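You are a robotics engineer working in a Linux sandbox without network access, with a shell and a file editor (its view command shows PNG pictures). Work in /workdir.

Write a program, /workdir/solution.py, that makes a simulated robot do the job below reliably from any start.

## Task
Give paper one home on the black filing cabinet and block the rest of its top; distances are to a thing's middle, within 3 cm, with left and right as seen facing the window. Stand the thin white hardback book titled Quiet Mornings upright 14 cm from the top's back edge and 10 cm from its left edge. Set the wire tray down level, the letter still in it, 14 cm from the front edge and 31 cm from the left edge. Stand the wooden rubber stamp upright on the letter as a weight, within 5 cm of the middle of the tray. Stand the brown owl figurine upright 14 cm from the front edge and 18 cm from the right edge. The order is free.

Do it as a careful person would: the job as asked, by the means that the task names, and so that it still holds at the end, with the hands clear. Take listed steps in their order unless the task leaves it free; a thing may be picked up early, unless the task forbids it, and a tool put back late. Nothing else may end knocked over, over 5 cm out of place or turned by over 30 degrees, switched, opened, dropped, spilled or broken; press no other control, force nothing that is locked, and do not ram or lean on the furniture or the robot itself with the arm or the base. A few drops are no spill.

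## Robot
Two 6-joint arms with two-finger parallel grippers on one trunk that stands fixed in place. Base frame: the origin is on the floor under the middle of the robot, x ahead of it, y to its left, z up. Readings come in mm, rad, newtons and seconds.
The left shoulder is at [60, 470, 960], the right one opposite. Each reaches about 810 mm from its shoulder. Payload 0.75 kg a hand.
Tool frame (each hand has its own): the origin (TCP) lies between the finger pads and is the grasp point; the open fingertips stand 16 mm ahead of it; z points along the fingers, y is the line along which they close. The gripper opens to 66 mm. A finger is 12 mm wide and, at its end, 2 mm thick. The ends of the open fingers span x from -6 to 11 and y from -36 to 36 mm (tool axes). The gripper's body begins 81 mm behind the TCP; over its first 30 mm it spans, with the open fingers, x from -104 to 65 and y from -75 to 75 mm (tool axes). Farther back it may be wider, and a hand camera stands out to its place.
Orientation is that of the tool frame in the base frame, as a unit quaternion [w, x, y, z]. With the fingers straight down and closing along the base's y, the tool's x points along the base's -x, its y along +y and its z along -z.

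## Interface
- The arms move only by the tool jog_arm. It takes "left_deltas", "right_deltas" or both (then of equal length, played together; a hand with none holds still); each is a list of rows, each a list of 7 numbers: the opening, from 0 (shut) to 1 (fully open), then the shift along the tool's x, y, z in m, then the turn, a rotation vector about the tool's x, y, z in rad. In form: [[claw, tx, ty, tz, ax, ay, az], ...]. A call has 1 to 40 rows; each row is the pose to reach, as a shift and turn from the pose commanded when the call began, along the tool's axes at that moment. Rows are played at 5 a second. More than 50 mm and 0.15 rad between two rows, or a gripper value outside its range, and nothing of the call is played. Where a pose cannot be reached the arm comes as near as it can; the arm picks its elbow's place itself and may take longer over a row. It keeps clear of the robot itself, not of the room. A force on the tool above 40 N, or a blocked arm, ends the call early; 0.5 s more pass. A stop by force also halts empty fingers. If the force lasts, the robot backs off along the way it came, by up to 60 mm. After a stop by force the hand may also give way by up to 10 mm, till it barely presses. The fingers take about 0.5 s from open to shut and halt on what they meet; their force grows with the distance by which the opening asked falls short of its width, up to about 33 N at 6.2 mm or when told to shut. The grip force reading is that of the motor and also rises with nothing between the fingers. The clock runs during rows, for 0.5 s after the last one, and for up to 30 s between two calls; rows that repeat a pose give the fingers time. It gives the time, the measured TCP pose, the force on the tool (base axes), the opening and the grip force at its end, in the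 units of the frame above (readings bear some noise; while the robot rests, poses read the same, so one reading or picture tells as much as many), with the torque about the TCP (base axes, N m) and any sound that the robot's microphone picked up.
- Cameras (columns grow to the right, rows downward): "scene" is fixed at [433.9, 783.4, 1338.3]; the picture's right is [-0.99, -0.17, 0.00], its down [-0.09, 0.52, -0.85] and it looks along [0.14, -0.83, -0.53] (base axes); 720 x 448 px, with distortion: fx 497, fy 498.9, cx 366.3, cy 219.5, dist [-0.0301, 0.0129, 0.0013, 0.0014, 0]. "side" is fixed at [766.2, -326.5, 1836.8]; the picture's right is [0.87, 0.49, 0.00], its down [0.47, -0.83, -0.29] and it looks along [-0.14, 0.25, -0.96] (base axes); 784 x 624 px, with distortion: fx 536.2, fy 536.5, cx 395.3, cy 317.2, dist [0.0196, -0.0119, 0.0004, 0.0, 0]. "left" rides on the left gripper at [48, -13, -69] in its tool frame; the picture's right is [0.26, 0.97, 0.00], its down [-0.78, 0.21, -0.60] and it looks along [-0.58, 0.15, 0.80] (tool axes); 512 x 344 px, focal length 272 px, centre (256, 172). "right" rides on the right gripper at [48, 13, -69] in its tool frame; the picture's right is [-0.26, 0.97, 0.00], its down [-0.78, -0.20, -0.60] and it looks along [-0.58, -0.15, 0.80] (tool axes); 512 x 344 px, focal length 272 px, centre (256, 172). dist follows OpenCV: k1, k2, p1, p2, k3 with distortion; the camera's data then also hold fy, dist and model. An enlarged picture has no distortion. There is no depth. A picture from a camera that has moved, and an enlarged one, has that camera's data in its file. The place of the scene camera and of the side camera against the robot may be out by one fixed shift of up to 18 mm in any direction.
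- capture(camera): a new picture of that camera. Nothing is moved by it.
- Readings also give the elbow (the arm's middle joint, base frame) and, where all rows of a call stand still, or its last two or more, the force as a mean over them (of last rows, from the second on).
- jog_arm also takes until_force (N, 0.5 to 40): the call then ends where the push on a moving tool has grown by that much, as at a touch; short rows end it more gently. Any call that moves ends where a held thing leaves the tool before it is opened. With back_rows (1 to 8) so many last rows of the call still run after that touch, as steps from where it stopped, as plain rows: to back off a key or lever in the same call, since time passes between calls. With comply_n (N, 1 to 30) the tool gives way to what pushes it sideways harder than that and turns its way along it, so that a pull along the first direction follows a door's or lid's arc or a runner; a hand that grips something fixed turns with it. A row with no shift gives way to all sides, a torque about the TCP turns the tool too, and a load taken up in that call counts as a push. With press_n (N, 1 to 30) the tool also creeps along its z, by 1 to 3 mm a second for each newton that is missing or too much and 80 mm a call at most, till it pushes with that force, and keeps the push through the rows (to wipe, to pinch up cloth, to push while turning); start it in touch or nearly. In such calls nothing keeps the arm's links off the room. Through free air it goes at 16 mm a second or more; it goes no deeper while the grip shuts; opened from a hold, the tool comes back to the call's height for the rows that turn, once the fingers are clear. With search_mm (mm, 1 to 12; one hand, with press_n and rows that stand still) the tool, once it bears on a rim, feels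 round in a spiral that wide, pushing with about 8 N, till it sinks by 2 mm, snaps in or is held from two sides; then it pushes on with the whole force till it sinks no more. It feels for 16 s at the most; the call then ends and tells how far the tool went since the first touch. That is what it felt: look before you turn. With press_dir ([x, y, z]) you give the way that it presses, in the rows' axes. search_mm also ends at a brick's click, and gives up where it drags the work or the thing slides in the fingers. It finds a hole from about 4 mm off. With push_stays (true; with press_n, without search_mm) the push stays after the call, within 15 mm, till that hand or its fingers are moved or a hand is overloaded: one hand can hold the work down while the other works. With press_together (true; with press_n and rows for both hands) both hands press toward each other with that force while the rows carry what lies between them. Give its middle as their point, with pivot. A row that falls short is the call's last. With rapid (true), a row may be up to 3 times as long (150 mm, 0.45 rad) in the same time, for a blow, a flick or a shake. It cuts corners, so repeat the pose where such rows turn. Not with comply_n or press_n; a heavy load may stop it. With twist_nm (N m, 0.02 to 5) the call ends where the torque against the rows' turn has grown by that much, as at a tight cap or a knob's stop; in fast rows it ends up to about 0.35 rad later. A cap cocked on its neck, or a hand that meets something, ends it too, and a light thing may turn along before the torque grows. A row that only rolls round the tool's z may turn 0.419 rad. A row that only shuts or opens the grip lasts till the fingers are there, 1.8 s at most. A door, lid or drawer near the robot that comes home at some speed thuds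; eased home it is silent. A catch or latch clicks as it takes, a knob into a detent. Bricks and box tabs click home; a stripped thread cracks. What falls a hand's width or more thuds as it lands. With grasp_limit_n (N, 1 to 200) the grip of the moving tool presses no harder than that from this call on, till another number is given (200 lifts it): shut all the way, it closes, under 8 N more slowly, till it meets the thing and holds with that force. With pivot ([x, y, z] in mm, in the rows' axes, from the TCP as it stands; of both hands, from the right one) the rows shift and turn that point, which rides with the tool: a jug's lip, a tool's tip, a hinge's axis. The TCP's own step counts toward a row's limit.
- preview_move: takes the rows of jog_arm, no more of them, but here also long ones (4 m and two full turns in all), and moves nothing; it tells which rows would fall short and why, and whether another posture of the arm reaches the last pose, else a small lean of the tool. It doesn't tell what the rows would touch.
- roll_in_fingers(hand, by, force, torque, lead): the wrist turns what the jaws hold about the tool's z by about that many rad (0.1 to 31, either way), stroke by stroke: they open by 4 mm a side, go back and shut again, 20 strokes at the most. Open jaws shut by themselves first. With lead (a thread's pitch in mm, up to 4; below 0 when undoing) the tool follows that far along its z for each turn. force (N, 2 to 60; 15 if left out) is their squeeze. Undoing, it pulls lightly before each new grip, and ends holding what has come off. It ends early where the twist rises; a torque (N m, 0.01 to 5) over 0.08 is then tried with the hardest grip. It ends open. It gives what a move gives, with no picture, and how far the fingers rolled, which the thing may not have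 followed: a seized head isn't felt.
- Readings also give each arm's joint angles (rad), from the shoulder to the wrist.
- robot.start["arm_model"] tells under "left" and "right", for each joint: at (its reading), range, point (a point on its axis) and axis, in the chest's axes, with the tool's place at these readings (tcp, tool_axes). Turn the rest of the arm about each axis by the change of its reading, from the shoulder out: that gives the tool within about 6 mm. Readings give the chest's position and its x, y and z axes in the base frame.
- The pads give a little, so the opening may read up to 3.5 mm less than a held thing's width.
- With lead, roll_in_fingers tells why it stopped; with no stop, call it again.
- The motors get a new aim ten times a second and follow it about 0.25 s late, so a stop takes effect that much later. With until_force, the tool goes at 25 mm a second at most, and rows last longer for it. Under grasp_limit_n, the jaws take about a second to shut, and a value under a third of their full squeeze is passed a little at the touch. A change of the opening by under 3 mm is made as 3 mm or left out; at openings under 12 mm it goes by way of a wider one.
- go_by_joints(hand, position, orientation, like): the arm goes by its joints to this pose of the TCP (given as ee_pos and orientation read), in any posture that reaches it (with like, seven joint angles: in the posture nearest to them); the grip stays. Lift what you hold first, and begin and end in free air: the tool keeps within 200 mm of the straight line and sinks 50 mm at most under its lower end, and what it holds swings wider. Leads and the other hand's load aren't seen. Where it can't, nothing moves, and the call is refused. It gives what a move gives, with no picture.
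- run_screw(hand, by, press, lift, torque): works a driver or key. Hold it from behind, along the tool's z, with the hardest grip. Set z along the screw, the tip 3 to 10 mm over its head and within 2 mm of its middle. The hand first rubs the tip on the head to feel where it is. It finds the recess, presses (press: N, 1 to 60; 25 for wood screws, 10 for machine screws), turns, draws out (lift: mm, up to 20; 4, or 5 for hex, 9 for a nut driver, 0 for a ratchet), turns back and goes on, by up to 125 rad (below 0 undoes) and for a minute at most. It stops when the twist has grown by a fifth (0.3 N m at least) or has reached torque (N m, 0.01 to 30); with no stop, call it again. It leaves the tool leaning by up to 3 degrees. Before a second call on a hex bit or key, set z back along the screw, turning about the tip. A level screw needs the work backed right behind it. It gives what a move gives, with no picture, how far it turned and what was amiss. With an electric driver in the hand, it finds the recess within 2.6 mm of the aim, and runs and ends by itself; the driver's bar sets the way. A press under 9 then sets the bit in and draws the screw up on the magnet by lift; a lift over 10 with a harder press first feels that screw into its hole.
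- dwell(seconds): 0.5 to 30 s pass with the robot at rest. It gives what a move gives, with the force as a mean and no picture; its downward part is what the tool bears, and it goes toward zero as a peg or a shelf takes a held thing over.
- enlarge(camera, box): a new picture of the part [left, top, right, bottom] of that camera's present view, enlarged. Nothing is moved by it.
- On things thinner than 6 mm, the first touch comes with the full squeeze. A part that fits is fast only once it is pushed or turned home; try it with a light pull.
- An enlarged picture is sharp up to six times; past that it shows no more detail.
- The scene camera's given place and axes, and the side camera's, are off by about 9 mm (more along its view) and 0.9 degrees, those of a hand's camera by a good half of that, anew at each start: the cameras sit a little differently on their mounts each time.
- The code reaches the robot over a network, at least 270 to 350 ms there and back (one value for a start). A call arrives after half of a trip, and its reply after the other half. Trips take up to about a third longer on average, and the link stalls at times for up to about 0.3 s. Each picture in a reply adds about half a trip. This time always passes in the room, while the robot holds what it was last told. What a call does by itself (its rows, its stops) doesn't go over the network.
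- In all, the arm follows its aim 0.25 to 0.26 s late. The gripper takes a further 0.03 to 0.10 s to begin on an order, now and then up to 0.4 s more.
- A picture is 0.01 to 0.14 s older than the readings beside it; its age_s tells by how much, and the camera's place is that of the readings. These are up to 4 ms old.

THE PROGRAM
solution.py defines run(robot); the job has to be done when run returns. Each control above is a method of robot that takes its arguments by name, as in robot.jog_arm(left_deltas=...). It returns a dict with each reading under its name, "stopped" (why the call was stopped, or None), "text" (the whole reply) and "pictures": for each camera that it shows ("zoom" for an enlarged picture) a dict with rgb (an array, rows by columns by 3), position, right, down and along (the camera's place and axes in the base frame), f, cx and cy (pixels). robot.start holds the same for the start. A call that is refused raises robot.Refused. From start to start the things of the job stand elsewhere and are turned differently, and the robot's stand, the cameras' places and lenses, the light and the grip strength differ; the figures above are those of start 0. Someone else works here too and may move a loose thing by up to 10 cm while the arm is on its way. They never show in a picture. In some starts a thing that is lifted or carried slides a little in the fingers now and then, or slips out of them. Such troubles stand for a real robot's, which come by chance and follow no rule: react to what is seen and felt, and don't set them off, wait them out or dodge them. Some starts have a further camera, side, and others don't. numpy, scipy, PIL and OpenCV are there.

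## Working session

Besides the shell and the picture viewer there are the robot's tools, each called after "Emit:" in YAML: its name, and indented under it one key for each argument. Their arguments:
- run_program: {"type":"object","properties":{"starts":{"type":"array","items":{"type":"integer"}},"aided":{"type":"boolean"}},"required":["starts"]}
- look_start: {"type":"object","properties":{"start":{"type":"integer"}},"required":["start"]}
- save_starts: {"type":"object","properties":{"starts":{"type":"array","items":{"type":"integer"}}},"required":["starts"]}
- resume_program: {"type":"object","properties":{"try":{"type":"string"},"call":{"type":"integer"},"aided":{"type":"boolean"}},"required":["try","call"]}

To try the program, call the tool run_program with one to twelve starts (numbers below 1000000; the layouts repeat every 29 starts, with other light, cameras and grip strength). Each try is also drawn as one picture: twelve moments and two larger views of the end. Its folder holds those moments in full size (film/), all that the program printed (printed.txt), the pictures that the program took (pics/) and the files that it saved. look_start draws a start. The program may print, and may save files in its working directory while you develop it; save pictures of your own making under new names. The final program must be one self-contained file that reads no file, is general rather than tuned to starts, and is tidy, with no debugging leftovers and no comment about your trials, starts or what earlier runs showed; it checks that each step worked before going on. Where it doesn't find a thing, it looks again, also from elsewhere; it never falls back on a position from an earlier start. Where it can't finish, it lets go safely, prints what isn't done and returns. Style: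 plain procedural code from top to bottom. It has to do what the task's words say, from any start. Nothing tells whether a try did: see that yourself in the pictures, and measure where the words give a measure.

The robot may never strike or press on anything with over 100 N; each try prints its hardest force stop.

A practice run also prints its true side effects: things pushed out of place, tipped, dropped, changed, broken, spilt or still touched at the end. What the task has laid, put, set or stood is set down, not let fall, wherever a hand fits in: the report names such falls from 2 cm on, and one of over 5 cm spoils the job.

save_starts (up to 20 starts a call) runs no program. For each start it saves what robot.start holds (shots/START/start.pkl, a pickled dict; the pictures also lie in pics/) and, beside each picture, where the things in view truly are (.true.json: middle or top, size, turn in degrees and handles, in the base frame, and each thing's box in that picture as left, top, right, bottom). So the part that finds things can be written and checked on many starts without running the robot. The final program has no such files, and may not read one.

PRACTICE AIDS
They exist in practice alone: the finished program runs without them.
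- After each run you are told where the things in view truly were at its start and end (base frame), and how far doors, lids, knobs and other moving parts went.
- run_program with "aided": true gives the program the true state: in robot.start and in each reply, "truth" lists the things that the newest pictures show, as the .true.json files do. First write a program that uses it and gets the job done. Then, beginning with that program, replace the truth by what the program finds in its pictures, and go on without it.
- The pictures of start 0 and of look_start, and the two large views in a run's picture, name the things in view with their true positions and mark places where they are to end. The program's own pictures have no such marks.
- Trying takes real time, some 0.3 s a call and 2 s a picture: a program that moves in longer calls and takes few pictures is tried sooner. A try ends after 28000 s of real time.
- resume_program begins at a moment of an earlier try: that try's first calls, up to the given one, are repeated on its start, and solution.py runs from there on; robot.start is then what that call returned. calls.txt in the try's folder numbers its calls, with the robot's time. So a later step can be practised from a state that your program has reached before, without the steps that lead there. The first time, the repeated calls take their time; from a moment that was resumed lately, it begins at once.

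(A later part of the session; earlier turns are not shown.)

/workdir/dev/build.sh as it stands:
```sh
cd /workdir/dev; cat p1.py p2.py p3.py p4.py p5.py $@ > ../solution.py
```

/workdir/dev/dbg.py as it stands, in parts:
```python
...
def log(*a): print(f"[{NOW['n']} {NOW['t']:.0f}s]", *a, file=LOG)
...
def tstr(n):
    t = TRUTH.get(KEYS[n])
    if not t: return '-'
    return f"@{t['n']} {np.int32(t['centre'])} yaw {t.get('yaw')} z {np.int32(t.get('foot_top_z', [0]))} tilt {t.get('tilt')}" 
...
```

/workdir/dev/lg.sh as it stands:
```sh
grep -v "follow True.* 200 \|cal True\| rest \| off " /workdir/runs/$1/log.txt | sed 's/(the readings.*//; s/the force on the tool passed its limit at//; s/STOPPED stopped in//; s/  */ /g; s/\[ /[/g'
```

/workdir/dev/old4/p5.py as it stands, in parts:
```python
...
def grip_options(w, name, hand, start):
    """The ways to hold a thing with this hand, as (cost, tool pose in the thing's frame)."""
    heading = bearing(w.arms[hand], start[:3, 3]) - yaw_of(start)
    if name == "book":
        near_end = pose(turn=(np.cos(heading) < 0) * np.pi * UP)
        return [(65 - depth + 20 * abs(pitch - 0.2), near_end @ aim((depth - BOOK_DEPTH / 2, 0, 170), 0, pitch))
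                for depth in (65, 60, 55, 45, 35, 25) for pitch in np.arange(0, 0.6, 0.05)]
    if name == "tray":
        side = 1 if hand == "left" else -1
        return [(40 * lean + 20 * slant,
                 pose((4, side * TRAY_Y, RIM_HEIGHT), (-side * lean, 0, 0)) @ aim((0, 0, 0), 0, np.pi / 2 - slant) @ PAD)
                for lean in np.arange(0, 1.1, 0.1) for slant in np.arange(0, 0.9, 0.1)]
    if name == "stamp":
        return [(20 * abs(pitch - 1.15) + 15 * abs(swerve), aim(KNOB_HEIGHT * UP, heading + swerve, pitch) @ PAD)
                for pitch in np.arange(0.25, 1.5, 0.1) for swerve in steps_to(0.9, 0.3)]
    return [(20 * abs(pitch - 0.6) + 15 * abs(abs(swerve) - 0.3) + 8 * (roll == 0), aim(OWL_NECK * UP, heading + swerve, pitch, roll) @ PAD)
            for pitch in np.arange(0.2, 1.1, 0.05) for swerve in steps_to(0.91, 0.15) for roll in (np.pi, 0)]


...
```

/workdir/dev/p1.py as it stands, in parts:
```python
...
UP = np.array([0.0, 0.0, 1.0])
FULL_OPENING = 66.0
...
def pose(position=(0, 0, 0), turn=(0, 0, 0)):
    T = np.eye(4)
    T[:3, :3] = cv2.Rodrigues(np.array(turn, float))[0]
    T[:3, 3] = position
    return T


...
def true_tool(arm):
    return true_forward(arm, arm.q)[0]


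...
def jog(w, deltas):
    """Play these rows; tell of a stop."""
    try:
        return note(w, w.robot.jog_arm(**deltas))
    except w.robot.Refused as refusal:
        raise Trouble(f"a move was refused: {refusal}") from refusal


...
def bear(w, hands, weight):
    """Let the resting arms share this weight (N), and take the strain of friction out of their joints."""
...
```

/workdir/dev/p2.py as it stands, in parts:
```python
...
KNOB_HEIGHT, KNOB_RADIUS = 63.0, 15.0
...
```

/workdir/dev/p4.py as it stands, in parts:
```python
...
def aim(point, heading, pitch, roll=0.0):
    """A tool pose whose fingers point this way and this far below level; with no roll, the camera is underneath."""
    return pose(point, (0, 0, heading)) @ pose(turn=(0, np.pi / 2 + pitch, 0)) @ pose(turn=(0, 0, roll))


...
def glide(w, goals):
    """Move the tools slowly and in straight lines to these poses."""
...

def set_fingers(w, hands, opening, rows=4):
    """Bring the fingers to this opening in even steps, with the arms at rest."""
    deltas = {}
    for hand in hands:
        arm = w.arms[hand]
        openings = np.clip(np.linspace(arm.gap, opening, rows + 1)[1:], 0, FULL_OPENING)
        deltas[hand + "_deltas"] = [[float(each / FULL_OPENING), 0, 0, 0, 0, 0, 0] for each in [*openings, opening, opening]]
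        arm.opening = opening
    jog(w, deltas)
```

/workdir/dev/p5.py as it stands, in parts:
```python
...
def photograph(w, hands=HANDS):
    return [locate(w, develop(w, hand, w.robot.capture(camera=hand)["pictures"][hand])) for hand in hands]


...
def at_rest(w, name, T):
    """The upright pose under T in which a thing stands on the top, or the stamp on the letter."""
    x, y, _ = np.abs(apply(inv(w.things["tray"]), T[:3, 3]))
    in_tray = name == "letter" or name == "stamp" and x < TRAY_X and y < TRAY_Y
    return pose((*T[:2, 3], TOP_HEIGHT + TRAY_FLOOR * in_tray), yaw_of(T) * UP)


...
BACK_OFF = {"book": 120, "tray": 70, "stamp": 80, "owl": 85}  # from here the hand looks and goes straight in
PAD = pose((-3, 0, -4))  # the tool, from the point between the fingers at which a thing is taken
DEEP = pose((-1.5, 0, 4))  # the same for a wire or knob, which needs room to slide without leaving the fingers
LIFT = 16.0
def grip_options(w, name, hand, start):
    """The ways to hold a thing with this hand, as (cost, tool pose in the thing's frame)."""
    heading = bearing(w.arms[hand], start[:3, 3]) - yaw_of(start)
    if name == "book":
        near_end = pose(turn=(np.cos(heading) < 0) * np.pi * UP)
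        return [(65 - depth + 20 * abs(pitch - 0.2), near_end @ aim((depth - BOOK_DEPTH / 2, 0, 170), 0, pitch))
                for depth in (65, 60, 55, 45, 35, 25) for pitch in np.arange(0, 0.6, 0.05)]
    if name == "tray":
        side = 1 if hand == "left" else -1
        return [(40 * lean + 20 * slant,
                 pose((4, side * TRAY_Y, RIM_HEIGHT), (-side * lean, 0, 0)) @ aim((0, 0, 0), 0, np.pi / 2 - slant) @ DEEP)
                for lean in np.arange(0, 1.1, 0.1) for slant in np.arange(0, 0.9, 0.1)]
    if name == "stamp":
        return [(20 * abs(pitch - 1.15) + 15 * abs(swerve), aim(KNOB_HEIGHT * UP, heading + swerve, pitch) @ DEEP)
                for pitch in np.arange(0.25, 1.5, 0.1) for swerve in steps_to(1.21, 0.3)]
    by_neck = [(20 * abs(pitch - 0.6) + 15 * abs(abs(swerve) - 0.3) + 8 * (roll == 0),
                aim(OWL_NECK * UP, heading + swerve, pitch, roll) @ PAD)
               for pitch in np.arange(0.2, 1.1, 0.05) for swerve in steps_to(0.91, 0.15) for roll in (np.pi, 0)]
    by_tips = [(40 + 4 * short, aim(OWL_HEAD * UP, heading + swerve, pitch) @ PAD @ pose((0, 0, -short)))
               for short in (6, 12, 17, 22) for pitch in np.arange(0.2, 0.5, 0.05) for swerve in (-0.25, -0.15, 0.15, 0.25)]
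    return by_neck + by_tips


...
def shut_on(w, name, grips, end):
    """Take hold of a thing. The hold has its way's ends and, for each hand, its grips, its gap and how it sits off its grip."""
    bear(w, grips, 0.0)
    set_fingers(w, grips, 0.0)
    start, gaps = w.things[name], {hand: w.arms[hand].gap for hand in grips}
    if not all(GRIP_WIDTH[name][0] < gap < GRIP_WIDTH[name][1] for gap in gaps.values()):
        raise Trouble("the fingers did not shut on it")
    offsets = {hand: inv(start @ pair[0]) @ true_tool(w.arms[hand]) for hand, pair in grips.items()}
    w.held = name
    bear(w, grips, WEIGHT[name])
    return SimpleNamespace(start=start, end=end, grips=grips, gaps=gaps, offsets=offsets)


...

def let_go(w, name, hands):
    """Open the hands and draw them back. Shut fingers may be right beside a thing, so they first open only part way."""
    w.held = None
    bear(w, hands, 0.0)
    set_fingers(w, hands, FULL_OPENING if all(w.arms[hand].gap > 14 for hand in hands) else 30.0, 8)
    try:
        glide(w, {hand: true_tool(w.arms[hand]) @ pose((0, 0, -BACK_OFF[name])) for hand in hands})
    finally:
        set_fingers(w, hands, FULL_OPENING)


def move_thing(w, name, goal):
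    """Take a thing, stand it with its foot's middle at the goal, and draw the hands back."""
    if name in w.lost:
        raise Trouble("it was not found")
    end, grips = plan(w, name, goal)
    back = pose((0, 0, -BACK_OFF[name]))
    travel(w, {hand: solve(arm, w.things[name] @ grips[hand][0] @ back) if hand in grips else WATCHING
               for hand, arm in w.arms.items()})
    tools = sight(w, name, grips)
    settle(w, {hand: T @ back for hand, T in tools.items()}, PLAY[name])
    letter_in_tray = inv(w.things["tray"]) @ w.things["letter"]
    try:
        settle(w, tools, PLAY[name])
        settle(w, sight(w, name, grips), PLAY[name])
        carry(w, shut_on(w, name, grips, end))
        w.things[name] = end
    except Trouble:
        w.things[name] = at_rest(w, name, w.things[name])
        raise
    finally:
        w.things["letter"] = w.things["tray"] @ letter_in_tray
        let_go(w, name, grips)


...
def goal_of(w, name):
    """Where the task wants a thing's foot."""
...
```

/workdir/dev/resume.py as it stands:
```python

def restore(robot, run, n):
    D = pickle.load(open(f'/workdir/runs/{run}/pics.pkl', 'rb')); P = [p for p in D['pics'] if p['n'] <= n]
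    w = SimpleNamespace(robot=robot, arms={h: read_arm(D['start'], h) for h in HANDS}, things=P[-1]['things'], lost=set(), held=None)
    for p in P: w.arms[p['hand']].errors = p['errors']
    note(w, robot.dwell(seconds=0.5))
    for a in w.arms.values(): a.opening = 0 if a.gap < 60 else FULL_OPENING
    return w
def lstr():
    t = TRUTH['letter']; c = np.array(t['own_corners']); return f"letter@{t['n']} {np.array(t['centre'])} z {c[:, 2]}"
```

View /workdir/view/a.png

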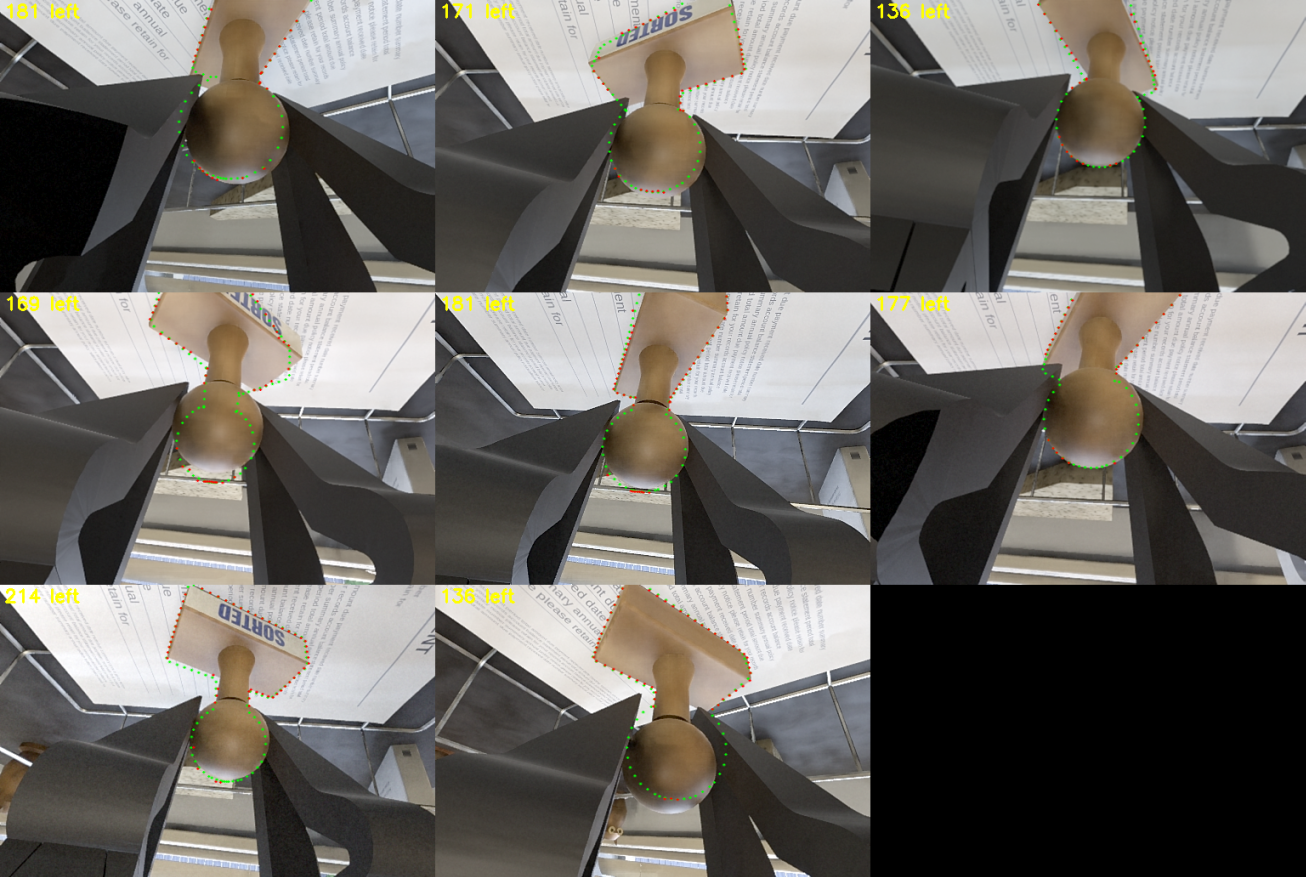

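```bash
cd /workdir/dev; mkdir -p old5; cp p?.py old5/; python - <<'E'
import re
s=open('p4.py').read()
old=s[s.index('def set_fingers'):]
new='''def set_fingers(w, hands, openings):
    """Take the fingers through these openings, with the arms at rest."""
    openings = np.clip([*openings, openings[-1], openings[-1]], 0, FULL_OPENING).tolist()
    for hand in hands:
        w.arms[hand].opening = openings[-1]
    jog(w, {hand + "_deltas": [[each / FULL_OPENING, 0, 0, 0, 0, 0, 0] for each in openings] for hand in hands})
'''
open('p4.py','w').write(s.replace(old,new))
s=open('p5.py').read()
s=s.replace('''    set_fingers(w, grips, 0.0)
''','''    set_fingers(w, grips, np.linspace(FULL_OPENING, 0, 5)[1:])
''')
old=s[s.index('def let_go'):s.index('def move_thing')]
new='''def let_go(w, name, hands):
    """Ease the grip, so that the thing settles before it is free, and draw the hands back. Shut fingers may be
    right beside a thing, so they open only part way till they are back."""
    w.held = None
    bear(w, hands, 0.0)
    gap = min(w.arms[hand].gap for hand in hands)
    set_fingers(w, hands, [*np.repeat(gap + np.arange(-1, 9, 3), 4), FULL_OPENING] if gap > 14 else np.linspace(4, 30, 8))
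    try:
        glide(w, {hand: true_tool(w.arms[hand]) @ pose((0, 0, -BACK_OFF[name])) for hand in hands})
    finally:
        set_fingers(w, hands, [FULL_OPENING])


'''
s=s.replace(old,new)
s=s.replace("aim(KNOB_HEIGHT * UP, heading + swerve, pitch) @ DEEP)","aim(KNOB_HEIGHT * UP, heading + swerve, pitch) @ PAD)")
s=s.replace("# the same for a wire or knob, which needs room","# the same for a wire, which needs room")
open('p5.py','w').write(s)
E
cat > e11.py <<'E'

_plan0 = plan
RNG = np.random.default_rng(SEED)
def plan(w, name, goal):
    end, grips = _plan0(w, name, goal)
    return end @ pose(turn=(0, 0, RNG.uniform(-0.1, 0.7))), grips
SNAP = False
def _run(robot):
    w = restore(robot, RUN, CALL)
    res = []
    for k in range(CYCLES):
        goal = goal_of(w, 'stamp') + [*RNG.uniform(-25, 25, 2), 0]
        try: move_thing(w, 'stamp', goal)
        except Trouble as e: log('TROUBLE', e)
        photograph(w); t = TRUTH['rubber stamp']
        log('RESULT', k, tstr('stamp'), 'miss', np.array(t['centre'][:2]) - goal[:2], lstr())
        if t['tilt'] > 20: break
        w.things['stamp'] = at_rest(w, 'stamp', pose(t['centre'], np.radians(t['yaw']) * UP))
E
echo "SEED, RUN, CALL, CYCLES = 1, '020_start84', 113, 14" > cfg.py; sh build.sh dbg.py resume.py cfg.py e11.py
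```

```text
(no output)
```

Emit:
resume_program:
  try: "020_start84"
  call: 113
  aided: true

```text
start 84: the program ran to its end; ended at 1030 s after 357 calls; force stops 0; side effects: none; picture: runs/023_start84/film.png
truly, at the start (base frame, mm): hardback book middle [683.0, 79.0, 903.0], turned -90.0 degrees; filing cabinet top top [590.0, -95.0, 780.0], turned -90.0 degrees; wire letter tray middle [485.0, -265.0, 818.0], turned -89.0 degrees; rubber stamp middle [371.0, 237.0, 819.0], turned 35.0 degrees; wire letter tray top [485.0, -264.0, 784.0], turned -89.0 degrees; owl figurine middle [807.0, -362.0, 831.0], turned -164.0 degrees; letter middle [482.0, -264.0, 784.0], its own corners [[376.0, -405.0, 784.0], [592.0, -402.0, 784.0], [588.0, -123.0, 785.0], [372.0, -126.0, 784.0]], 100% lying open
truly, at the end (base frame, mm): hardback book middle [711.0, 199.0, 903.0], turned -68.0 degrees; filing cabinet top top [590.0, -95.0, 780.0], turned -90.0 degrees; wire letter tray middle [483.0, -7.0, 818.0], turned -90.0 degrees; rubber stamp middle [454.0, -3.0, 824.0], turned -33.0 degrees; wire letter tray top [483.0, -6.0, 784.0], turned -90.0 degrees; owl figurine middle [807.0, -362.0, 831.0], turned -164.0 degrees; letter middle [483.0, -34.0, 785.0], its own corners [[376.0, -174.0, 784.0], [592.0, -174.0, 784.0], [591.0, 105.0, 785.0], [375.0, 105.0, 784.0]], 100% lying open; granite wedge middle [749.0, -120.0, 794.0], turned 0.0 degrees; upper file drawer middle [515.0, -95.0, 547.0], slid to 0.0 (shut 0.0, open 360.0); eighth blind slat middle [970.0, 241.0, 1263.0], turned to 0.0 degrees (shut 0.0, open 85.0); ninth blind slat middle [970.0, 241.0, 1309.0], turned to 0.0 degrees (shut 0.0, open 85.0); seventh blind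 slat middle [970.0, 241.0, 1216.0], turned to 0.0 degrees (shut 0.0, open 85.0); tenth blind slat middle [970.0, 241.0, 1356.0], turned to 0.0 degrees (shut 0.0, open 85.0); sixth blind slat middle [970.0, 241.0, 1170.0], turned to 0.0 degrees (shut 0.0, open 85.0); fifth blind slat middle [970.0, 241.0, 1123.0], turned to 0.0 degrees (shut 0.0, open 85.0)
truly, parts that move: seventh blind slat turns from 0 (shut) to 85 (open) degrees: 0 at the start, 0 to 0 on the way, 0 at the end; eighth blind slat turns from 0 (shut) to 85 (open) degrees: 0 at the start, 0 to 0 on the way, 0 at the end; sixth blind slat turns from 0 (shut) to 85 (open) degrees: 0 at the start, 0 to 0 on the way, 0 at the end; ninth blind slat turns from 0 (shut) to 85 (open) degrees: 0 at the start, 0 to 0 on the way, 0 at the end; fifth blind slat turns from 0 (shut) to 85 (open) degrees: 0 at the start, 0 to 0 on the way, 0 at the end; fourth blind slat turns from 0 (shut) to 85 (open) degrees: 0 at the start, 0 to 0 on the way, 0 at the end; third blind slat turns from 0 (shut) to 85 (open) degrees: 0 at the start, 0 to 0 on the way, 0 at the end; second blind slat turns from 0 (shut) to 85 (open) degrees: 0 at the start, 0 to 0 on the way, 0 at the end
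```

```bash
cd /workdir/dev; r=$(ls -d ../runs/*_start84 | tail -1); grep "RESULT\|TROUBLE\|down\|Error\|STOP" $r/log.txt | sed 's/  */ /g' | cut -c1-200
```

```text
[22 324s] down stamp l [474.9 12.2 857.6] gap 26.0 F [-18 21 0] @22 [471 16 829] yaw 26.0 z [790 869] tilt 1
[28 336s] RESULT 0 @28 [473 16 823] yaw 27.0 z [784 863] tilt 0 miss [-4.8 4.5] letter@28 [478. -8. 784.] z [784. 784. 785. 784.]
[46 376s] down stamp r [498.8 -16.8 858.3] gap 28.1 F [-6 -4 3] @46 [496 -18 825] yaw 35.0 z [786 864] tilt 0
[52 389s] RESULT 1 @52 [496 -18 823] yaw 37.0 z [784 863] tilt 1 miss [-3.7 2.4] letter@52 [482. -12. 784.] z [784. 784. 785. 784.]
[72 428s] down stamp r [492.4 -19.2 853.8] gap 27.3 F [-1 -2 2] @72 [491 -16 826] yaw 57.0 z [787 866] tilt 1
[78 440s] RESULT 2 @78 [492 -16 823] yaw 53.0 z [784 862] tilt 0 miss [-1.6 -0.4] letter@78 [481. -12. 784.] z [784. 784. 785. 784.]
[96 476s] down stamp r [452. 1.6 859.1] gap 27.4 F [ -9 -10 1] @96 [451 3 831] yaw 77.0 z [791 870] tilt 1
[102 488s] RESULT 3 @102 [453 7 824] yaw 76.0 z [784 863] tilt 1 miss [-0.6 5.4] letter@102 [480. -13. 784.] z [784. 784. 785. 784.]
[121 531s] down stamp l [469.2 5.3 858.1] gap 27.4 F [-3 3 2] @121 [466 6 827] yaw 86.0 z [787 867] tilt 2
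[127 543s] RESULT 4 @127 [464 8 823] yaw 72.0 z [784 863] tilt 1 miss [-4.7 4.6] letter@127 [484. 4. 784.] z [784. 784. 785. 784.]
[149 592s] down stamp r [474.3 -26.6 856.3] gap 26.3 F [ 0 -3 2] @149 [471 -27 830] yaw 84.0 z [790 870] tilt 1
[155 604s] RESULT 5 @155 [468 -30 823] yaw 83.0 z [784 862] tilt 0 miss [-6.9 -0.7] letter@155 [481. -1. 784.] z [784. 784. 785. 784.]
[176 646s] down stamp r [460.4 -22.3 856.5] gap 28.0 F [-16 -14 0] @176 [459 -22 826] yaw 116.0 z [786 865] tilt 0
[182 658s] RESULT 6 @182 [460 -21 823] yaw 116.0 z [784 863] tilt 1 miss [-2.4 1.9] letter@182 [486. -34. 784.] z [784. 784. 785. 784.]
[201 698s] down stamp r [467.9 -8. 855.5] gap 26.3 F [0 1 2] @201 [467 -9 828] yaw 159.0 z [789 868] tilt 1
[207 711s] RESULT 7 @207 [468 -11 823] yaw 159.0 z [784 863] tilt 1 miss [1.7 0.8] letter@207 [486. -34. 784.] z [784. 784. 785. 784.]
[230 758s] down stamp r [500.7 3.3 858.8] gap 27.3 F [6 6 0] @230 [497 1 830] yaw 174.0 z [790 870] tilt 1
[236 770s] RESULT 8 @236 [499 -1 823] yaw 174.0 z [784 863] tilt 1 miss [-1.3 -1.2] letter@236 [479. -33. 784.] z [784. 784. 785. 784.]
[254 807s] down stamp r [462.7 -27.3 858.5] gap 27.7 F [-4 -4 2] @254 [462 -26 829] yaw -149.0 z [790 868] tilt 0
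[260 820s] RESULT 9 @260 [463 -26 824] yaw -147.0 z [784 863] tilt 1 miss [-3.1 2. ] letter@260 [479. -33. 784.] z [784. 784. 785. 784.]
[279 860s] down stamp r [476. -32. 857.2] gap 27.9 F [-16 -14 1] @279 [475 -29 827] yaw -126.0 z [788 867] tilt 1
[285 872s] RESULT 10 @285 [476 -30 823] yaw -116.0 z [784 862] tilt 0 miss [-2.1 0.2] letter@285 [479. -34. 784.] z [784. 784. 785. 784.]
[303 910s] down stamp r [489.2 -2.4 863.5] gap 28.1 F [-21 -19 0] @303 [487 -2 827] yaw -74.0 z [787 866] tilt 2
[309 922s] RESULT 11 @309 [490 3 823] yaw -77.0 z [784 862] tilt 0 miss [-1.1 8.4] letter@309 [479. -33. 784.] z [784. 784. 785. 784.]
[327 962s] down stamp l [451.7 -9.5 859.3] gap 27.4 F [-13 20 0] @327 [446 -7 827] yaw -70.0 z [787 868] tilt 2
[333 974s] RESULT 12 @333 [447 -11 824] yaw -69.0 z [784 863] tilt 1 miss [-7.2 -1.4] letter@333 [478. -28. 784.] z [784. 784. 785. 784.]
[351 1017s] down stamp r [454. -0.7 854.3] gap 26.6 F [4 5 5] @351 [452 -1 827] yaw -33.0 z [788 866] tilt 0
[357 1029s] RESULT 13 @357 [454 -3 824] yaw -33.0 z [784 863] tilt 1 miss [-1.4 1. ] letter@357 [483. -34. 785.] z [784. 784. 785. 784.]
```

```bash
cd /workdir/dev; cat > t52.py <<'E'
import pickle,sys,glob,numpy as np
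for r in sorted(glob.glob('../runs/'+sys.argv[1])):
    D=pickle.load(open(r+'/pics.pkl','rb')); last=None; out=[]
    for p in D['pics']:
        t=p['truth'].get('letter'); y=p['truth'].get('wire letter tray')
        if t and y and t['n']==y['n']:
            c=np.array(t['centre'][:2])-y['centre'][:2]
            if last is None or np.abs(c-last).max()>3: out.append(f"{t['n']}:{np.int32(c)}"); last=c
    print(r[8:],*out)
E
python t52.py '023_*'; python t52.py '01[89]_*'; python t52.py '020_*'; grep -n "shut\|down" ../runs/023_start84/log.txt | cut -c1-30 | tr '\n' ' '
```

```text
023_start84 4:[-6 -1] 43:[-1 -5] 127:[ 1 11] 147:[-2  7] 173:[  3 -27] 227:[ -5 -26] 324:[ -6 -19] 348:[  0 -27]
018_start1 4:[-3  1]
018_start18 4:[-3  1] 113:[-1  9] 129:[-1 15]
018_start24 4:[-3  1]
018_start26 4:[-3  1] 95:[-3 10]
018_start3 4:[-3  1]
018_start4 4:[-3  1] 135:[-6 -4] 147:[-11  -5] 153:[-6 -5]
018_start7 4:[-3  1]
018_start9 4:[-3  1]
019_start31 4:[-3  1] 94:[-10   8] 103:[-10  -2] 132:[-5 13]
019_start32 4:[-3  1] 144:[ 14 -16] 172:[  9 -17] 178:[ 10 -10]
019_start39 4:[-3  1] 82:[  4 -26]
019_start41 4:[-3  1] 136:[ 0 -3]
019_start42 4:[-3  1]
019_start43 4:[-3  1]
019_start45 4:[-3  1]
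019_start55 4:[-3  1]
020_start29 4:[-3  1] 185:[-6  7] 195:[-7 11]
020_start35 4:[-3  1] 124:[1 6]
020_start48 4:[-3  1] 89:[-7  1] 116:[-3  0] 172:[12 -4]
020_start50 4:[-3  1] 122:[-7  1] 130:[-3  1]
020_start58 4:[-3  1] 134:[-7  0]
020_start61 4:[-3  1]
020_start71 4:[-3  1] 157:[ 1 -2] 229:[-1 -7]
020_start84 4:[-3  1] 85:[-7 -2]
8:[13 297s] shut stamp l [375. 21:[22 324s] down stamp l [474 29:[38 360s] shut stamp r [478 39:[46 376s] down stamp r [498 49:[64 411s] shut stamp r [498 59:[72 428s] down stamp r [492 68:[89 460s] shut stamp r [495 77:[96 476s] down stamp r [452 86:[113 514s] shut stamp l [45 96:[121 531s] down stamp l [46 109:[142 577s] shut stamp r [4 118:[149 592s] down stamp r [4 129:[168 628s] shut stamp r [4 139:[176 646s] down stamp r [4 148:[193 679s] shut stamp r [4 158:[201 698s] down stamp r [4 171:[222 741s] shut stamp r [4 181:[230 758s] down stamp r [5 190:[247 791s] shut stamp r [5 199:[254 807s] down stamp r [4 208:[271 843s] shut stamp r [4 218:[279 860s] down stamp r [4 227:[296 893s] shut stamp r [4 236:[303 910s] down stamp r [4 244:[319 945s] shut stamp l [4 254:[327 962s] down stamp l [4 262:[343 998s] shut stamp r [4 272:[351 1017s] down stamp r [ 
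```

```bash
cd /workdir/dev; for s in 71 35; do echo == $s; sh lg.sh 020_start$s | awk '/plan tray/{f=1} f{print} /plan stamp/{if(f)exit}' | grep -v glide | cut -c1-190; done
```

```text
== 71
[106 267s] plan tray [525.7 94.8 780. ] {'left': [0.41, -0.65, -0.64], 'right': [0.0, 0.0, -1.0]}
[110 280s] close True tray [531.7 -255.5 780. ] 0.9 tilt 0.0 0.73 1141 [-0.3 3.5 4.4] [-0.5 -0.4 3.3] @110 [528 -261 818] yaw -89.0 z [779 858] tilt 0
[114 288s] close True tray [530.5 -253.8 780. ] 1.2 tilt 0.0 0.69 1337 [1.7 4. -0.9] [0.7 0.9 2. ] @114 [528 -261 818] yaw -89.0 z [779 858] tilt 0
[118 297s] shut tray l [536. -87.4 858.6] gap 0.0 F [-10 9 -1] r [539.9 -426.4 851.3] gap 0.3 F [-8 0 -3] @118 [529 -259 820] yaw -89.0 z [779 861] tilt 0
[120 300s] way tray l [536.3 -87.7 872.1] gap 0.0 F [6 -7 -9] r [538.9 -426.3 867.1] gap 0.3 F [-1 0 -10] @120 [529 -259 835] yaw -89.0 z [796 875] tilt 0
[126 313s] down tray l [534.3 -17.6 853.7] gap 0.0 F [0 0 9] r [538.9 -357.4 869.1] gap 0.0 F [12 3 -4] @126 [528 -192 828] yaw -89.0 z [779 877] tilt 3
[130 326s] PRINT The tray: it slipped from the fingers.
[143 352s] plan tray [525.7 94.8 780. ] {'left': [0.4, -0.43, -0.81], 'right': [0.0, 0.0, -1.0]}
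[147 370s] close True tray [530.6 -186.7 780. ] 0.9 tilt 0.0 0.81 1187 [-0.1 2.2 6.3] [0.8 -1.7 3.4] @147 [529 -191 818] yaw -89.0 z [779 858] tilt 0
[151 377s] close True tray [531. -186.1 780. ] 1.0 tilt 0.0 0.81 1255 [3.9 0.1 -3.7] [-4.2 -1. 3.1] @151 [529 -191 818] yaw -89.0 z [779 858] tilt 0
[155 387s] shut tray l [542.9 -14.9 849.2] gap 0.0 F [9 -9 -2] r [534.5 -354. 855.7] gap 0.7 F [5 3 0] @155 [529 -186 819] yaw -89.0 z [779 859] tilt 0
[157 389s] way tray l [544.3 -15.4 868.1] gap 0.0 F [-2 1 -12] r [533.9 -354.7 869.9] gap 0.7 F [-3 0 -11] @157 [529 -186 836] yaw -89.0 z [795 877] tilt 1
[159 394s] way tray l [541.1 42.1 867. ] gap 0.0 F [18 -19 -5] r [534.1 -298.5 873.6] gap 1.4 F [5 2 -3] @159 [530 -130 834] yaw -88.0 z [790 879] tilt 2
[161 399s] way tray l [537.9 96.7 863.1] gap 0.0 F [13 -13 -7] r [530.5 -242.3 868. ] gap 1.4 F [-16 -9 -1] @161 [529 -74 833] yaw -89.0 z [787 880] tilt 2
[163 404s] way tray l [539.9 155.2 864.1] gap 0.0 F [20 -14 -6] r [530. -186.3 870.8] gap 1.4 F [-16 -12 -1] @163 [529 -18 836] yaw -89.0 z [790 882] tilt 2
[165 408s] way tray l [537.2 211.7 862.3] gap 0.0 F [21 -10 -6] r [530.5 -131.1 870.3] gap 1.4 F [-6 -6 0] @165 [529 37 835] yaw -89.0 z [793 877] tilt 1
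[167 413s] way tray l [536. 270.4 860.8] gap 0.0 F [21 -9 -6] r [526.9 -74.3 868.2] gap 1.4 F [-17 -19 -2] @167 [531 94 834] yaw -90.0 z [784 884] tilt 4
[175 429s] down tray l [537.3 272.2 820.7] gap 0.0 F [5 -1 5] r [530.7 -69.9 845.5] gap 0.0 F [5 6 13] @175 [530 97 818] yaw -90.0 z [779 858] tilt 0
[192 466s] plan stamp [527.7 99.8 784.5] {'left': [0.39, -0.11, -0.91]}
== 35
[69 179s] plan tray [477.9 90.6 780. ] {'left': [0.48, 0.01, -0.88], 'right': [0.0, 0.0, -1.0]}
[73 194s] close True tray [477.4 -151.9 780. ] 0.9 tilt 0.0 0.84 1006 [-0.2 -2.4 -0.2] [1.6 0.6 2.1] @73 [476 -151 818] yaw -89.0 z [779 858] tilt 0
[78 204s] close True tray [477.6 -153.4 780. ] 0.9 tilt 0.0 0.80 877 [-2.2 -4.8 1.2] [-1.2 -1.2 2.6] @78 [476 -151 818] yaw -89.0 z [779 858] tilt 0
[82 214s] shut tray l [479.5 22.5 851.9] gap 0.0 F [-2 1 -2] r [483.9 -325.1 851.6] gap 0.2 F [-3 -2 -3] @82 [476 -151 820] yaw -89.0 z [779 860] tilt 0
[84 216s] way tray l [479.5 22.4 864.6] gap 0.0 F [-1 1 -11] r [484.2 -325.8 866.6] gap 0.2 F [3 0 -11] @84 [476 -151 834] yaw -89.0 z [794 874] tilt 0
[86 220s] way tray l [480.1 83.8 868.2] gap 0.0 F [16 -21 -5] r [483.3 -263.8 867.4] gap 0.2 F [-16 -8 0] @86 [478 -90 834] yaw -89.0 z [789 880] tilt 3
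[88 225s] way tray l [478.7 144.8 867.9] gap 0.0 F [13 -14 -5] r [482.1 -202.4 867.1] gap 0.2 F [-17 -10 -1] @88 [479 -29 833] yaw -89.0 z [782 885] tilt 5
[94 238s] down tray l [483.1 205. 851.7] gap 0.0 F [5 -4 15] r [483. -142.4 865.4] gap 0.0 F [-9 -9 0] @94 [478 30 826] yaw -90.0 z [779 873] tilt 3
[98 250s] PRINT The tray: it slipped from the fingers.
[110 274s] plan tray [477.9 90.6 780. ] {'left': [0.0, -0.0, -1.0], 'right': [0.0, -0.0, -1.0]}
[114 291s] close True tray [480.6 31.9 780. ] -0.2 tilt 0.0 0.92 915 [-0.6 -1.1 2.4] [0. 2.4 3.1] @114 [478 31 818] yaw -90.0 z [779 858] tilt 0
[118 298s] close True tray [479.1 32.8 780. ] -0.0 tilt 0.0 0.85 941 [-5.7 0.8 4.8] [1.9 3.6 -0.1] @118 [478 31 818] yaw -90.0 z [779 858] tilt 0
[122 308s] shut tray l [478.7 204.8 852.8] gap 0.0 F [-3 2 0] r [485.6 -142.2 850.3] gap 0.0 F [8 5 0] @122 [478 32 819] yaw -90.0 z [779 859] tilt 0
[124 311s] way tray l [479.5 204.4 868.8] gap 0.0 F [0 0 -11] r [485.6 -142.8 864.8] gap 0.0 F [-1 1 -10] @124 [478 31 834] yaw -90.0 z [794 874] tilt 0
[126 316s] way tray l [479.3 262. 870.6] gap 0.0 F [19 -10 -4] r [486.7 -85.6 867.7] gap 0.0 F [-6 -7 1] @126 [479 89 836] yaw -90.0 z [793 880] tilt 2
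[132 327s] down tray l [480.6 263. 850.6] gap 0.0 F [1 -1 15] r [487.3 -84.3 847.1] gap 0.0 F [6 5 13] @132 [478 89 818] yaw -90.0 z [779 858] tilt 0
[149 363s] plan stamp [480.1 90.2 784.5] {'left': [0.3, -0.11, -0.95]}
```

```bash
cd /workdir/dev; for r in ../runs/018_start* ../runs/019_start* ../runs/020_start*; do echo ${r#../runs/} $(grep "shut tray\|way tray\|down tray\|STOPPED.*left the\|PRINT The tray" $r/log.txt | sed 's/.*\(shut\) tray.*gap \([^ ]*\).*gap \([^ ]*\).*/| \2,\3:/; s/.*way tray.*tilt \(.*\)/\1/; s/.*down tray.* z \[\([0-9]*\) \([0-9]*\).*/(\2)/; s/.*STOPPED.*/LEFT/; s/.*PRINT.*/P/'); done
```

```text
018_start1 | 3.0,3.4: 0 2 1 2 0 1 (858)
018_start18 | 3.6,3.6: 0 1 1 3 4 3 (858)
018_start24 | 3.2,3.2: 0 1 1 2 3 3 2 (858)
018_start26 | 3.4,3.4: 0 1 1 1 1 (858)
018_start3 | 3.5,3.5: 1 1 2 3 2 1 (858)
018_start4 | 3.3,1.4: 0 1 1 3 5 7 8 (858)
018_start7 | 1.7,3.3: 0 1 2 0 (858)
018_start9 | 3.4,3.4: 0 2 4 6 7 6 (858) LEFT
019_start31 | 3.4,3.4: 0 LEFT (858) P | 3.4,1.5: 0 2 4 (858)
019_start32 | 3.2,3.2: 1 2 LEFT (858) P | 3.2,3.2: 0 2 4 3 1 (858)
019_start39 | 1.0,3.2: 1 3 5 1 6 (858)
019_start41 | 1.5,3.2: 0 0 1 2 3 (858)
019_start42 | 2.8,3.4: 0 1 1 3 2 2 (858)
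019_start43 | 1.8,1.8: 0 4 7 2 (858)
019_start45 | 3.2,3.2: 0 2 2 3 3 3 LEFT (871) P
019_start55 | 0.9,3.5: 0 2 3 4 3 (858)
020_start29 | 1.3,0.5: 0 1 3 5 5 3 (858)
020_start35 | 0.0,0.2: 0 3 5 (873) P | 0.0,0.0: 0 2 (858)
020_start48 | 0.5,0.0: 0 0 3 7 9 (858)
020_start50 | 0.3,0.0: 0 0 6 8 (858)
020_start58 | 0.0,0.6: 1 1 3 6 7 7 (858)
020_start61 | 1.2,1.1: 0 2 0 4 6 7 (858)
020_start71 | 0.0,0.3: 0 (877) P | 0.0,0.7: 1 2 2 2 1 4 (858)
020_start84 | 0.8,0.7: 0 1 5 5 5 (858)
```

```bash
cd /workdir/dev; grep -h "STOPPED" ../runs/01[89]_*/log.txt ../runs/020_*/log.txt | sed 's/^\[[^]]*\] //' | cut -c1-260 | sort | uniq -c | sort -rn | head -20; for s in 31 32 45; do sh lg.sh 019_start$s | grep -B4 -A6 "left the" | cut -c1-200; echo; done
```

```text
      5 STOPPED stopped in row 5 (right hand): the force on the tool passed its limit at 40 N (the readings are from after the stop); the commanded pose is now the measured one
      1 STOPPED stopped in row 6 (right hand): the force on the tool passed its limit at 40 N (the readings are from after the stop); the commanded pose is now the measured one
      1 STOPPED stopped in row 3 (left hand): the held thing left the tool; the commanded pose is now the measured one
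      1 STOPPED stopped in row 17 (right hand): the held thing left the tool; the commanded pose is now the measured one
      1 STOPPED stopped in row 14 (right hand): the held thing left the tool; the commanded pose is now the measured one
      1 STOPPED stopped in row 13 (right hand): the held thing left the tool; the commanded pose is now the measured one
[81 199s] glide [-1. 0.9 0.1] [-1.9 2.2 -0.2]
[84 205s] shut tray l [481.3 52.8 861.3] gap 3.4 F [3 -2 0] r [483.9 -292.2 861.8] gap 3.4 F [-5 -3 -2] @84 [481 -115 819] yaw -89.0 z [779 858] tilt 0
[85 207s] glide [0.2 -0.3 0.5] [-0.1 -0.3 0.4]
[86 207s] way tray l [481.6 53.4 877.1] gap 3.4 F [-2 3 -10] r [484.8 -291.7 878.2] gap 3.4 F [4 2 -9] @86 [482 -114 835] yaw -89.0 z [796 875] tilt 0
[87 212s] row 13 (right hand): the held thing left the tool; the commanded pose is now the measured one
[88 214s] glide [0.2 -0. -3.5] [-0.7 1.5 -2.7]
[89 216s] glide [0.7 -0.6 5.3] [-0.5 -0.3 3. ]
[90 218s] glide [0.9 -0.2 6.5] [1.1 2.1 1.8]
[91 220s] glide [1.8 -1.4 4.8] [0.4 0.5 0.6]
[92 222s] glide [0.8 -0.6 4.9] [0.8 1.7 1.4]
[93 224s] glide [0.6 -0.6 -7.2] [-1.7 2.4 0.6]
[94 224s] down tray l [487.2 96.7 851.5] gap 0.2 F [4 -3 14] r [483.9 -234.9 846.5] gap 0.0 F [3 6 10] @94 [482 -71 818] yaw -90.0 z [779 858] tilt 0
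[97 234s] glide [-2.3 -2.2 -11.5] [-1.9 -0.1 -9.8]
[97 234s] PRINT The tray: an arm was stopped in row 13 (right hand): the held thing left the tool; the commanded pose is now the measured one.
[109 258s] plan tray [477.2 34. 780. ] {'left': [0.1, 0.01, -1.0], 'right': [0.0, 0.0, -1.0]}
[113 275s] close True tray [466.6 -88.4 780. ] 3.2 tilt 0.0 0.91 850 [-1.3 -1.5 3.6] [-0.9 -1.4 1.6] @113 [467 -83 818] yaw -87.0 z [779 858] tilt 0
[114 279s] glide [-1.7 -1.4 2.9] [-1.3 -0.5 0.5]
[115 283s] glide [2.8 1.7 -1.4] [2.1 1.2 -1. ]
[117 283s] close True tray [465.1 -88.2 780. ] 3.0 tilt 0.0 0.84 918 [-0.9 -1.1 2.7] [-0.5 -1.9 2.1] @117 [467 -83 818] yaw -87.0 z [779 858] tilt 0
[120 290s] shut tray l [462.4 85.5 862.6] gap 3.4 F [5 -7 0] r [484. -258.3 858.7] gap 1.5 F [1 0 -3] @120 [467 -82 819] yaw -86.0 z [780 859] tilt 0

[122 301s] glide [0.3 -0.2 -1.9] [-0.2 -0.5 0.7]
[123 301s] way tray l [430.7 -70.8 879. ] gap 3.2 F [0 1 -11] r [438.9 -418.8 880.2] gap 3.2 F [-1 -1 -11] @123 [429 -252 834] yaw -89.0 z [792 875] tilt 1
[124 306s] glide [-0.4 -0.1 0.6] [1.1 -1.2 -0.6]
[125 306s] way tray l [441.2 -3.5 881.1] gap 3.2 F [16 -20 -5] r [448.8 -351.5 879. ] gap 3.2 F [-11 -4 0] @125 [439 -184 834] yaw -89.0 z [791 877] tilt 2
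[126 310s] row 14 (right hand): the held thing left the tool; the commanded pose is now the measured one
[127 312s] glide [-0.1 0.3 -2.6] [-0.6 0.2 -2.4]
[128 315s] glide [-0.3 0.3 5.9] [0.2 0.2 0. ]
[129 317s] glide [1.6 -2. 5.7] [0.7 0.4 0.8]
[130 319s] glide [1.5 -1.4 6.2] [0.4 -0.1 1.8]
[131 321s] glide [0.7 -1. 4.7] [0.2 1. 2. ]
[132 323s] glide [0.7 -1.2 4. ] [0.2 2.2 1.4]
[133 325s] glide [0.5 -0.7 1.6] [0.4 2.1 0.6]
[134 327s] glide [-2.2 -3.8 -3.9] [-0.9 2.6 1.2]
[135 327s] down tray l [452.5 42.8 854.7] gap 0.2 F [8 -11 19] r [456.6 -283. 837.7] gap 0.0 F [4 8 12] @135 [450 -134 818] yaw -89.0 z [779 858] tilt 0
[138 335s] glide [-9.1 -0.1 -22.8] [-7.7 15. -7. ]
[138 335s] PRINT The tray: an arm was stopped in row 14 (right hand): the held thing left the tool; the commanded pose is now the measured one.
[150 358s] plan tray [476.1 96. 780. ] {'left': [0.38, 0.07, -0.92], 'right': [0.0, 0.0, -1.0]}
[154 377s] close True tray [452.8 -154.5 780. ] 11.1 tilt 0.0 0.83 941 [5.7 -2. 1.3] [-0.1 -1.3 2.9] @154 [451 -158 818] yaw -80.0 z [779 858] tilt 0
[155 380s] glide [-0.6 -0.7 -2. ] [0.8 -0.4 0.3]
[156 384s] glide [0.3 0.1 1.3] [0.1 2.1 0.2]
[158 384s] close True tray [447.8 -156.1 780. ] 10.9 tilt 0.0 0.85 860 [5.5 -2. 4.2] [2.2 -3. 4. ] @158 [451 -158 818] yaw -80.0 z [779 858] tilt 0
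[159 387s] glide [-0.1 0. -3. ] [0.7 -0.8 0.5]

[86 214s] glide [-0. -0.7 0.7] [1.9 -1.7 -0.7]
[87 214s] way tray l [470. 147.6 882.5] gap 3.2 F [11 -6 -7] r [470.6 -201. 877.7] gap 3.2 F [-16 -14 -3] @87 [471 -33 829] yaw -89.0 z [780 877] tilt 3
[88 219s] glide [-0.9 0.1 0. ] [0.3 0. -0.9]
[89 219s] way tray l [476.1 214.5 881.5] gap 3.2 F [19 -10 -5] r [474.3 -131.5 877.5] gap 3.2 F [-19 -19 -3] @89 [476 37 829] yaw -89.0 z [779 878] tilt 3
[90 221s] row 3 (left hand): the held thing left the tool; the commanded pose is now the measured one
[91 221s] down tray l [474.9 212.4 881.9] gap 0.0 F [6 -3 1] r [471.8 -127.4 877.8] gap 3.2 F [-11 -8 -4] @91 [475 40 825] yaw -89.0 z [779 871] tilt 2
[94 230s] glide [-0.8 2.2 -4.3] [0.1 -0.2 -4.1]
[94 230s] PRINT The tray: an arm was stopped in row 3 (left hand): the held thing left the tool; the commanded pose is now the measured one.
[106 253s] plan stamp [467.9 43.4 784.5] {'left': [0.27, -0.17, -0.95]}
[109 264s] close True stamp [359.3 283. 780. ] -83.7 tilt 0.0 0.92 365 [0.3 1.4 4.1] [-1.2 -0. 0.9] @109 [365 279 819] yaw 95.0 z [780 858] tilt 0
[110 269s] glide [-2.1 1.4 -1.6]
[112 269s] close True stamp [358.5 284.2 780. ] -83.2 tilt 0.0 0.85 633 [1.2 2.5 6. ] [-1.2 -0.1 0.9] @112 [365 279 819] yaw 95.0 z [780 858] tilt 0
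[113 273s] glide [2.1 -1.2 -0.3]
[116 279s] shut stamp l [360. 280.7 853.6] gap 27.2 F [2 -2 1] @116 [365 279 819] yaw 95.0 z [780 858] tilt 0
```

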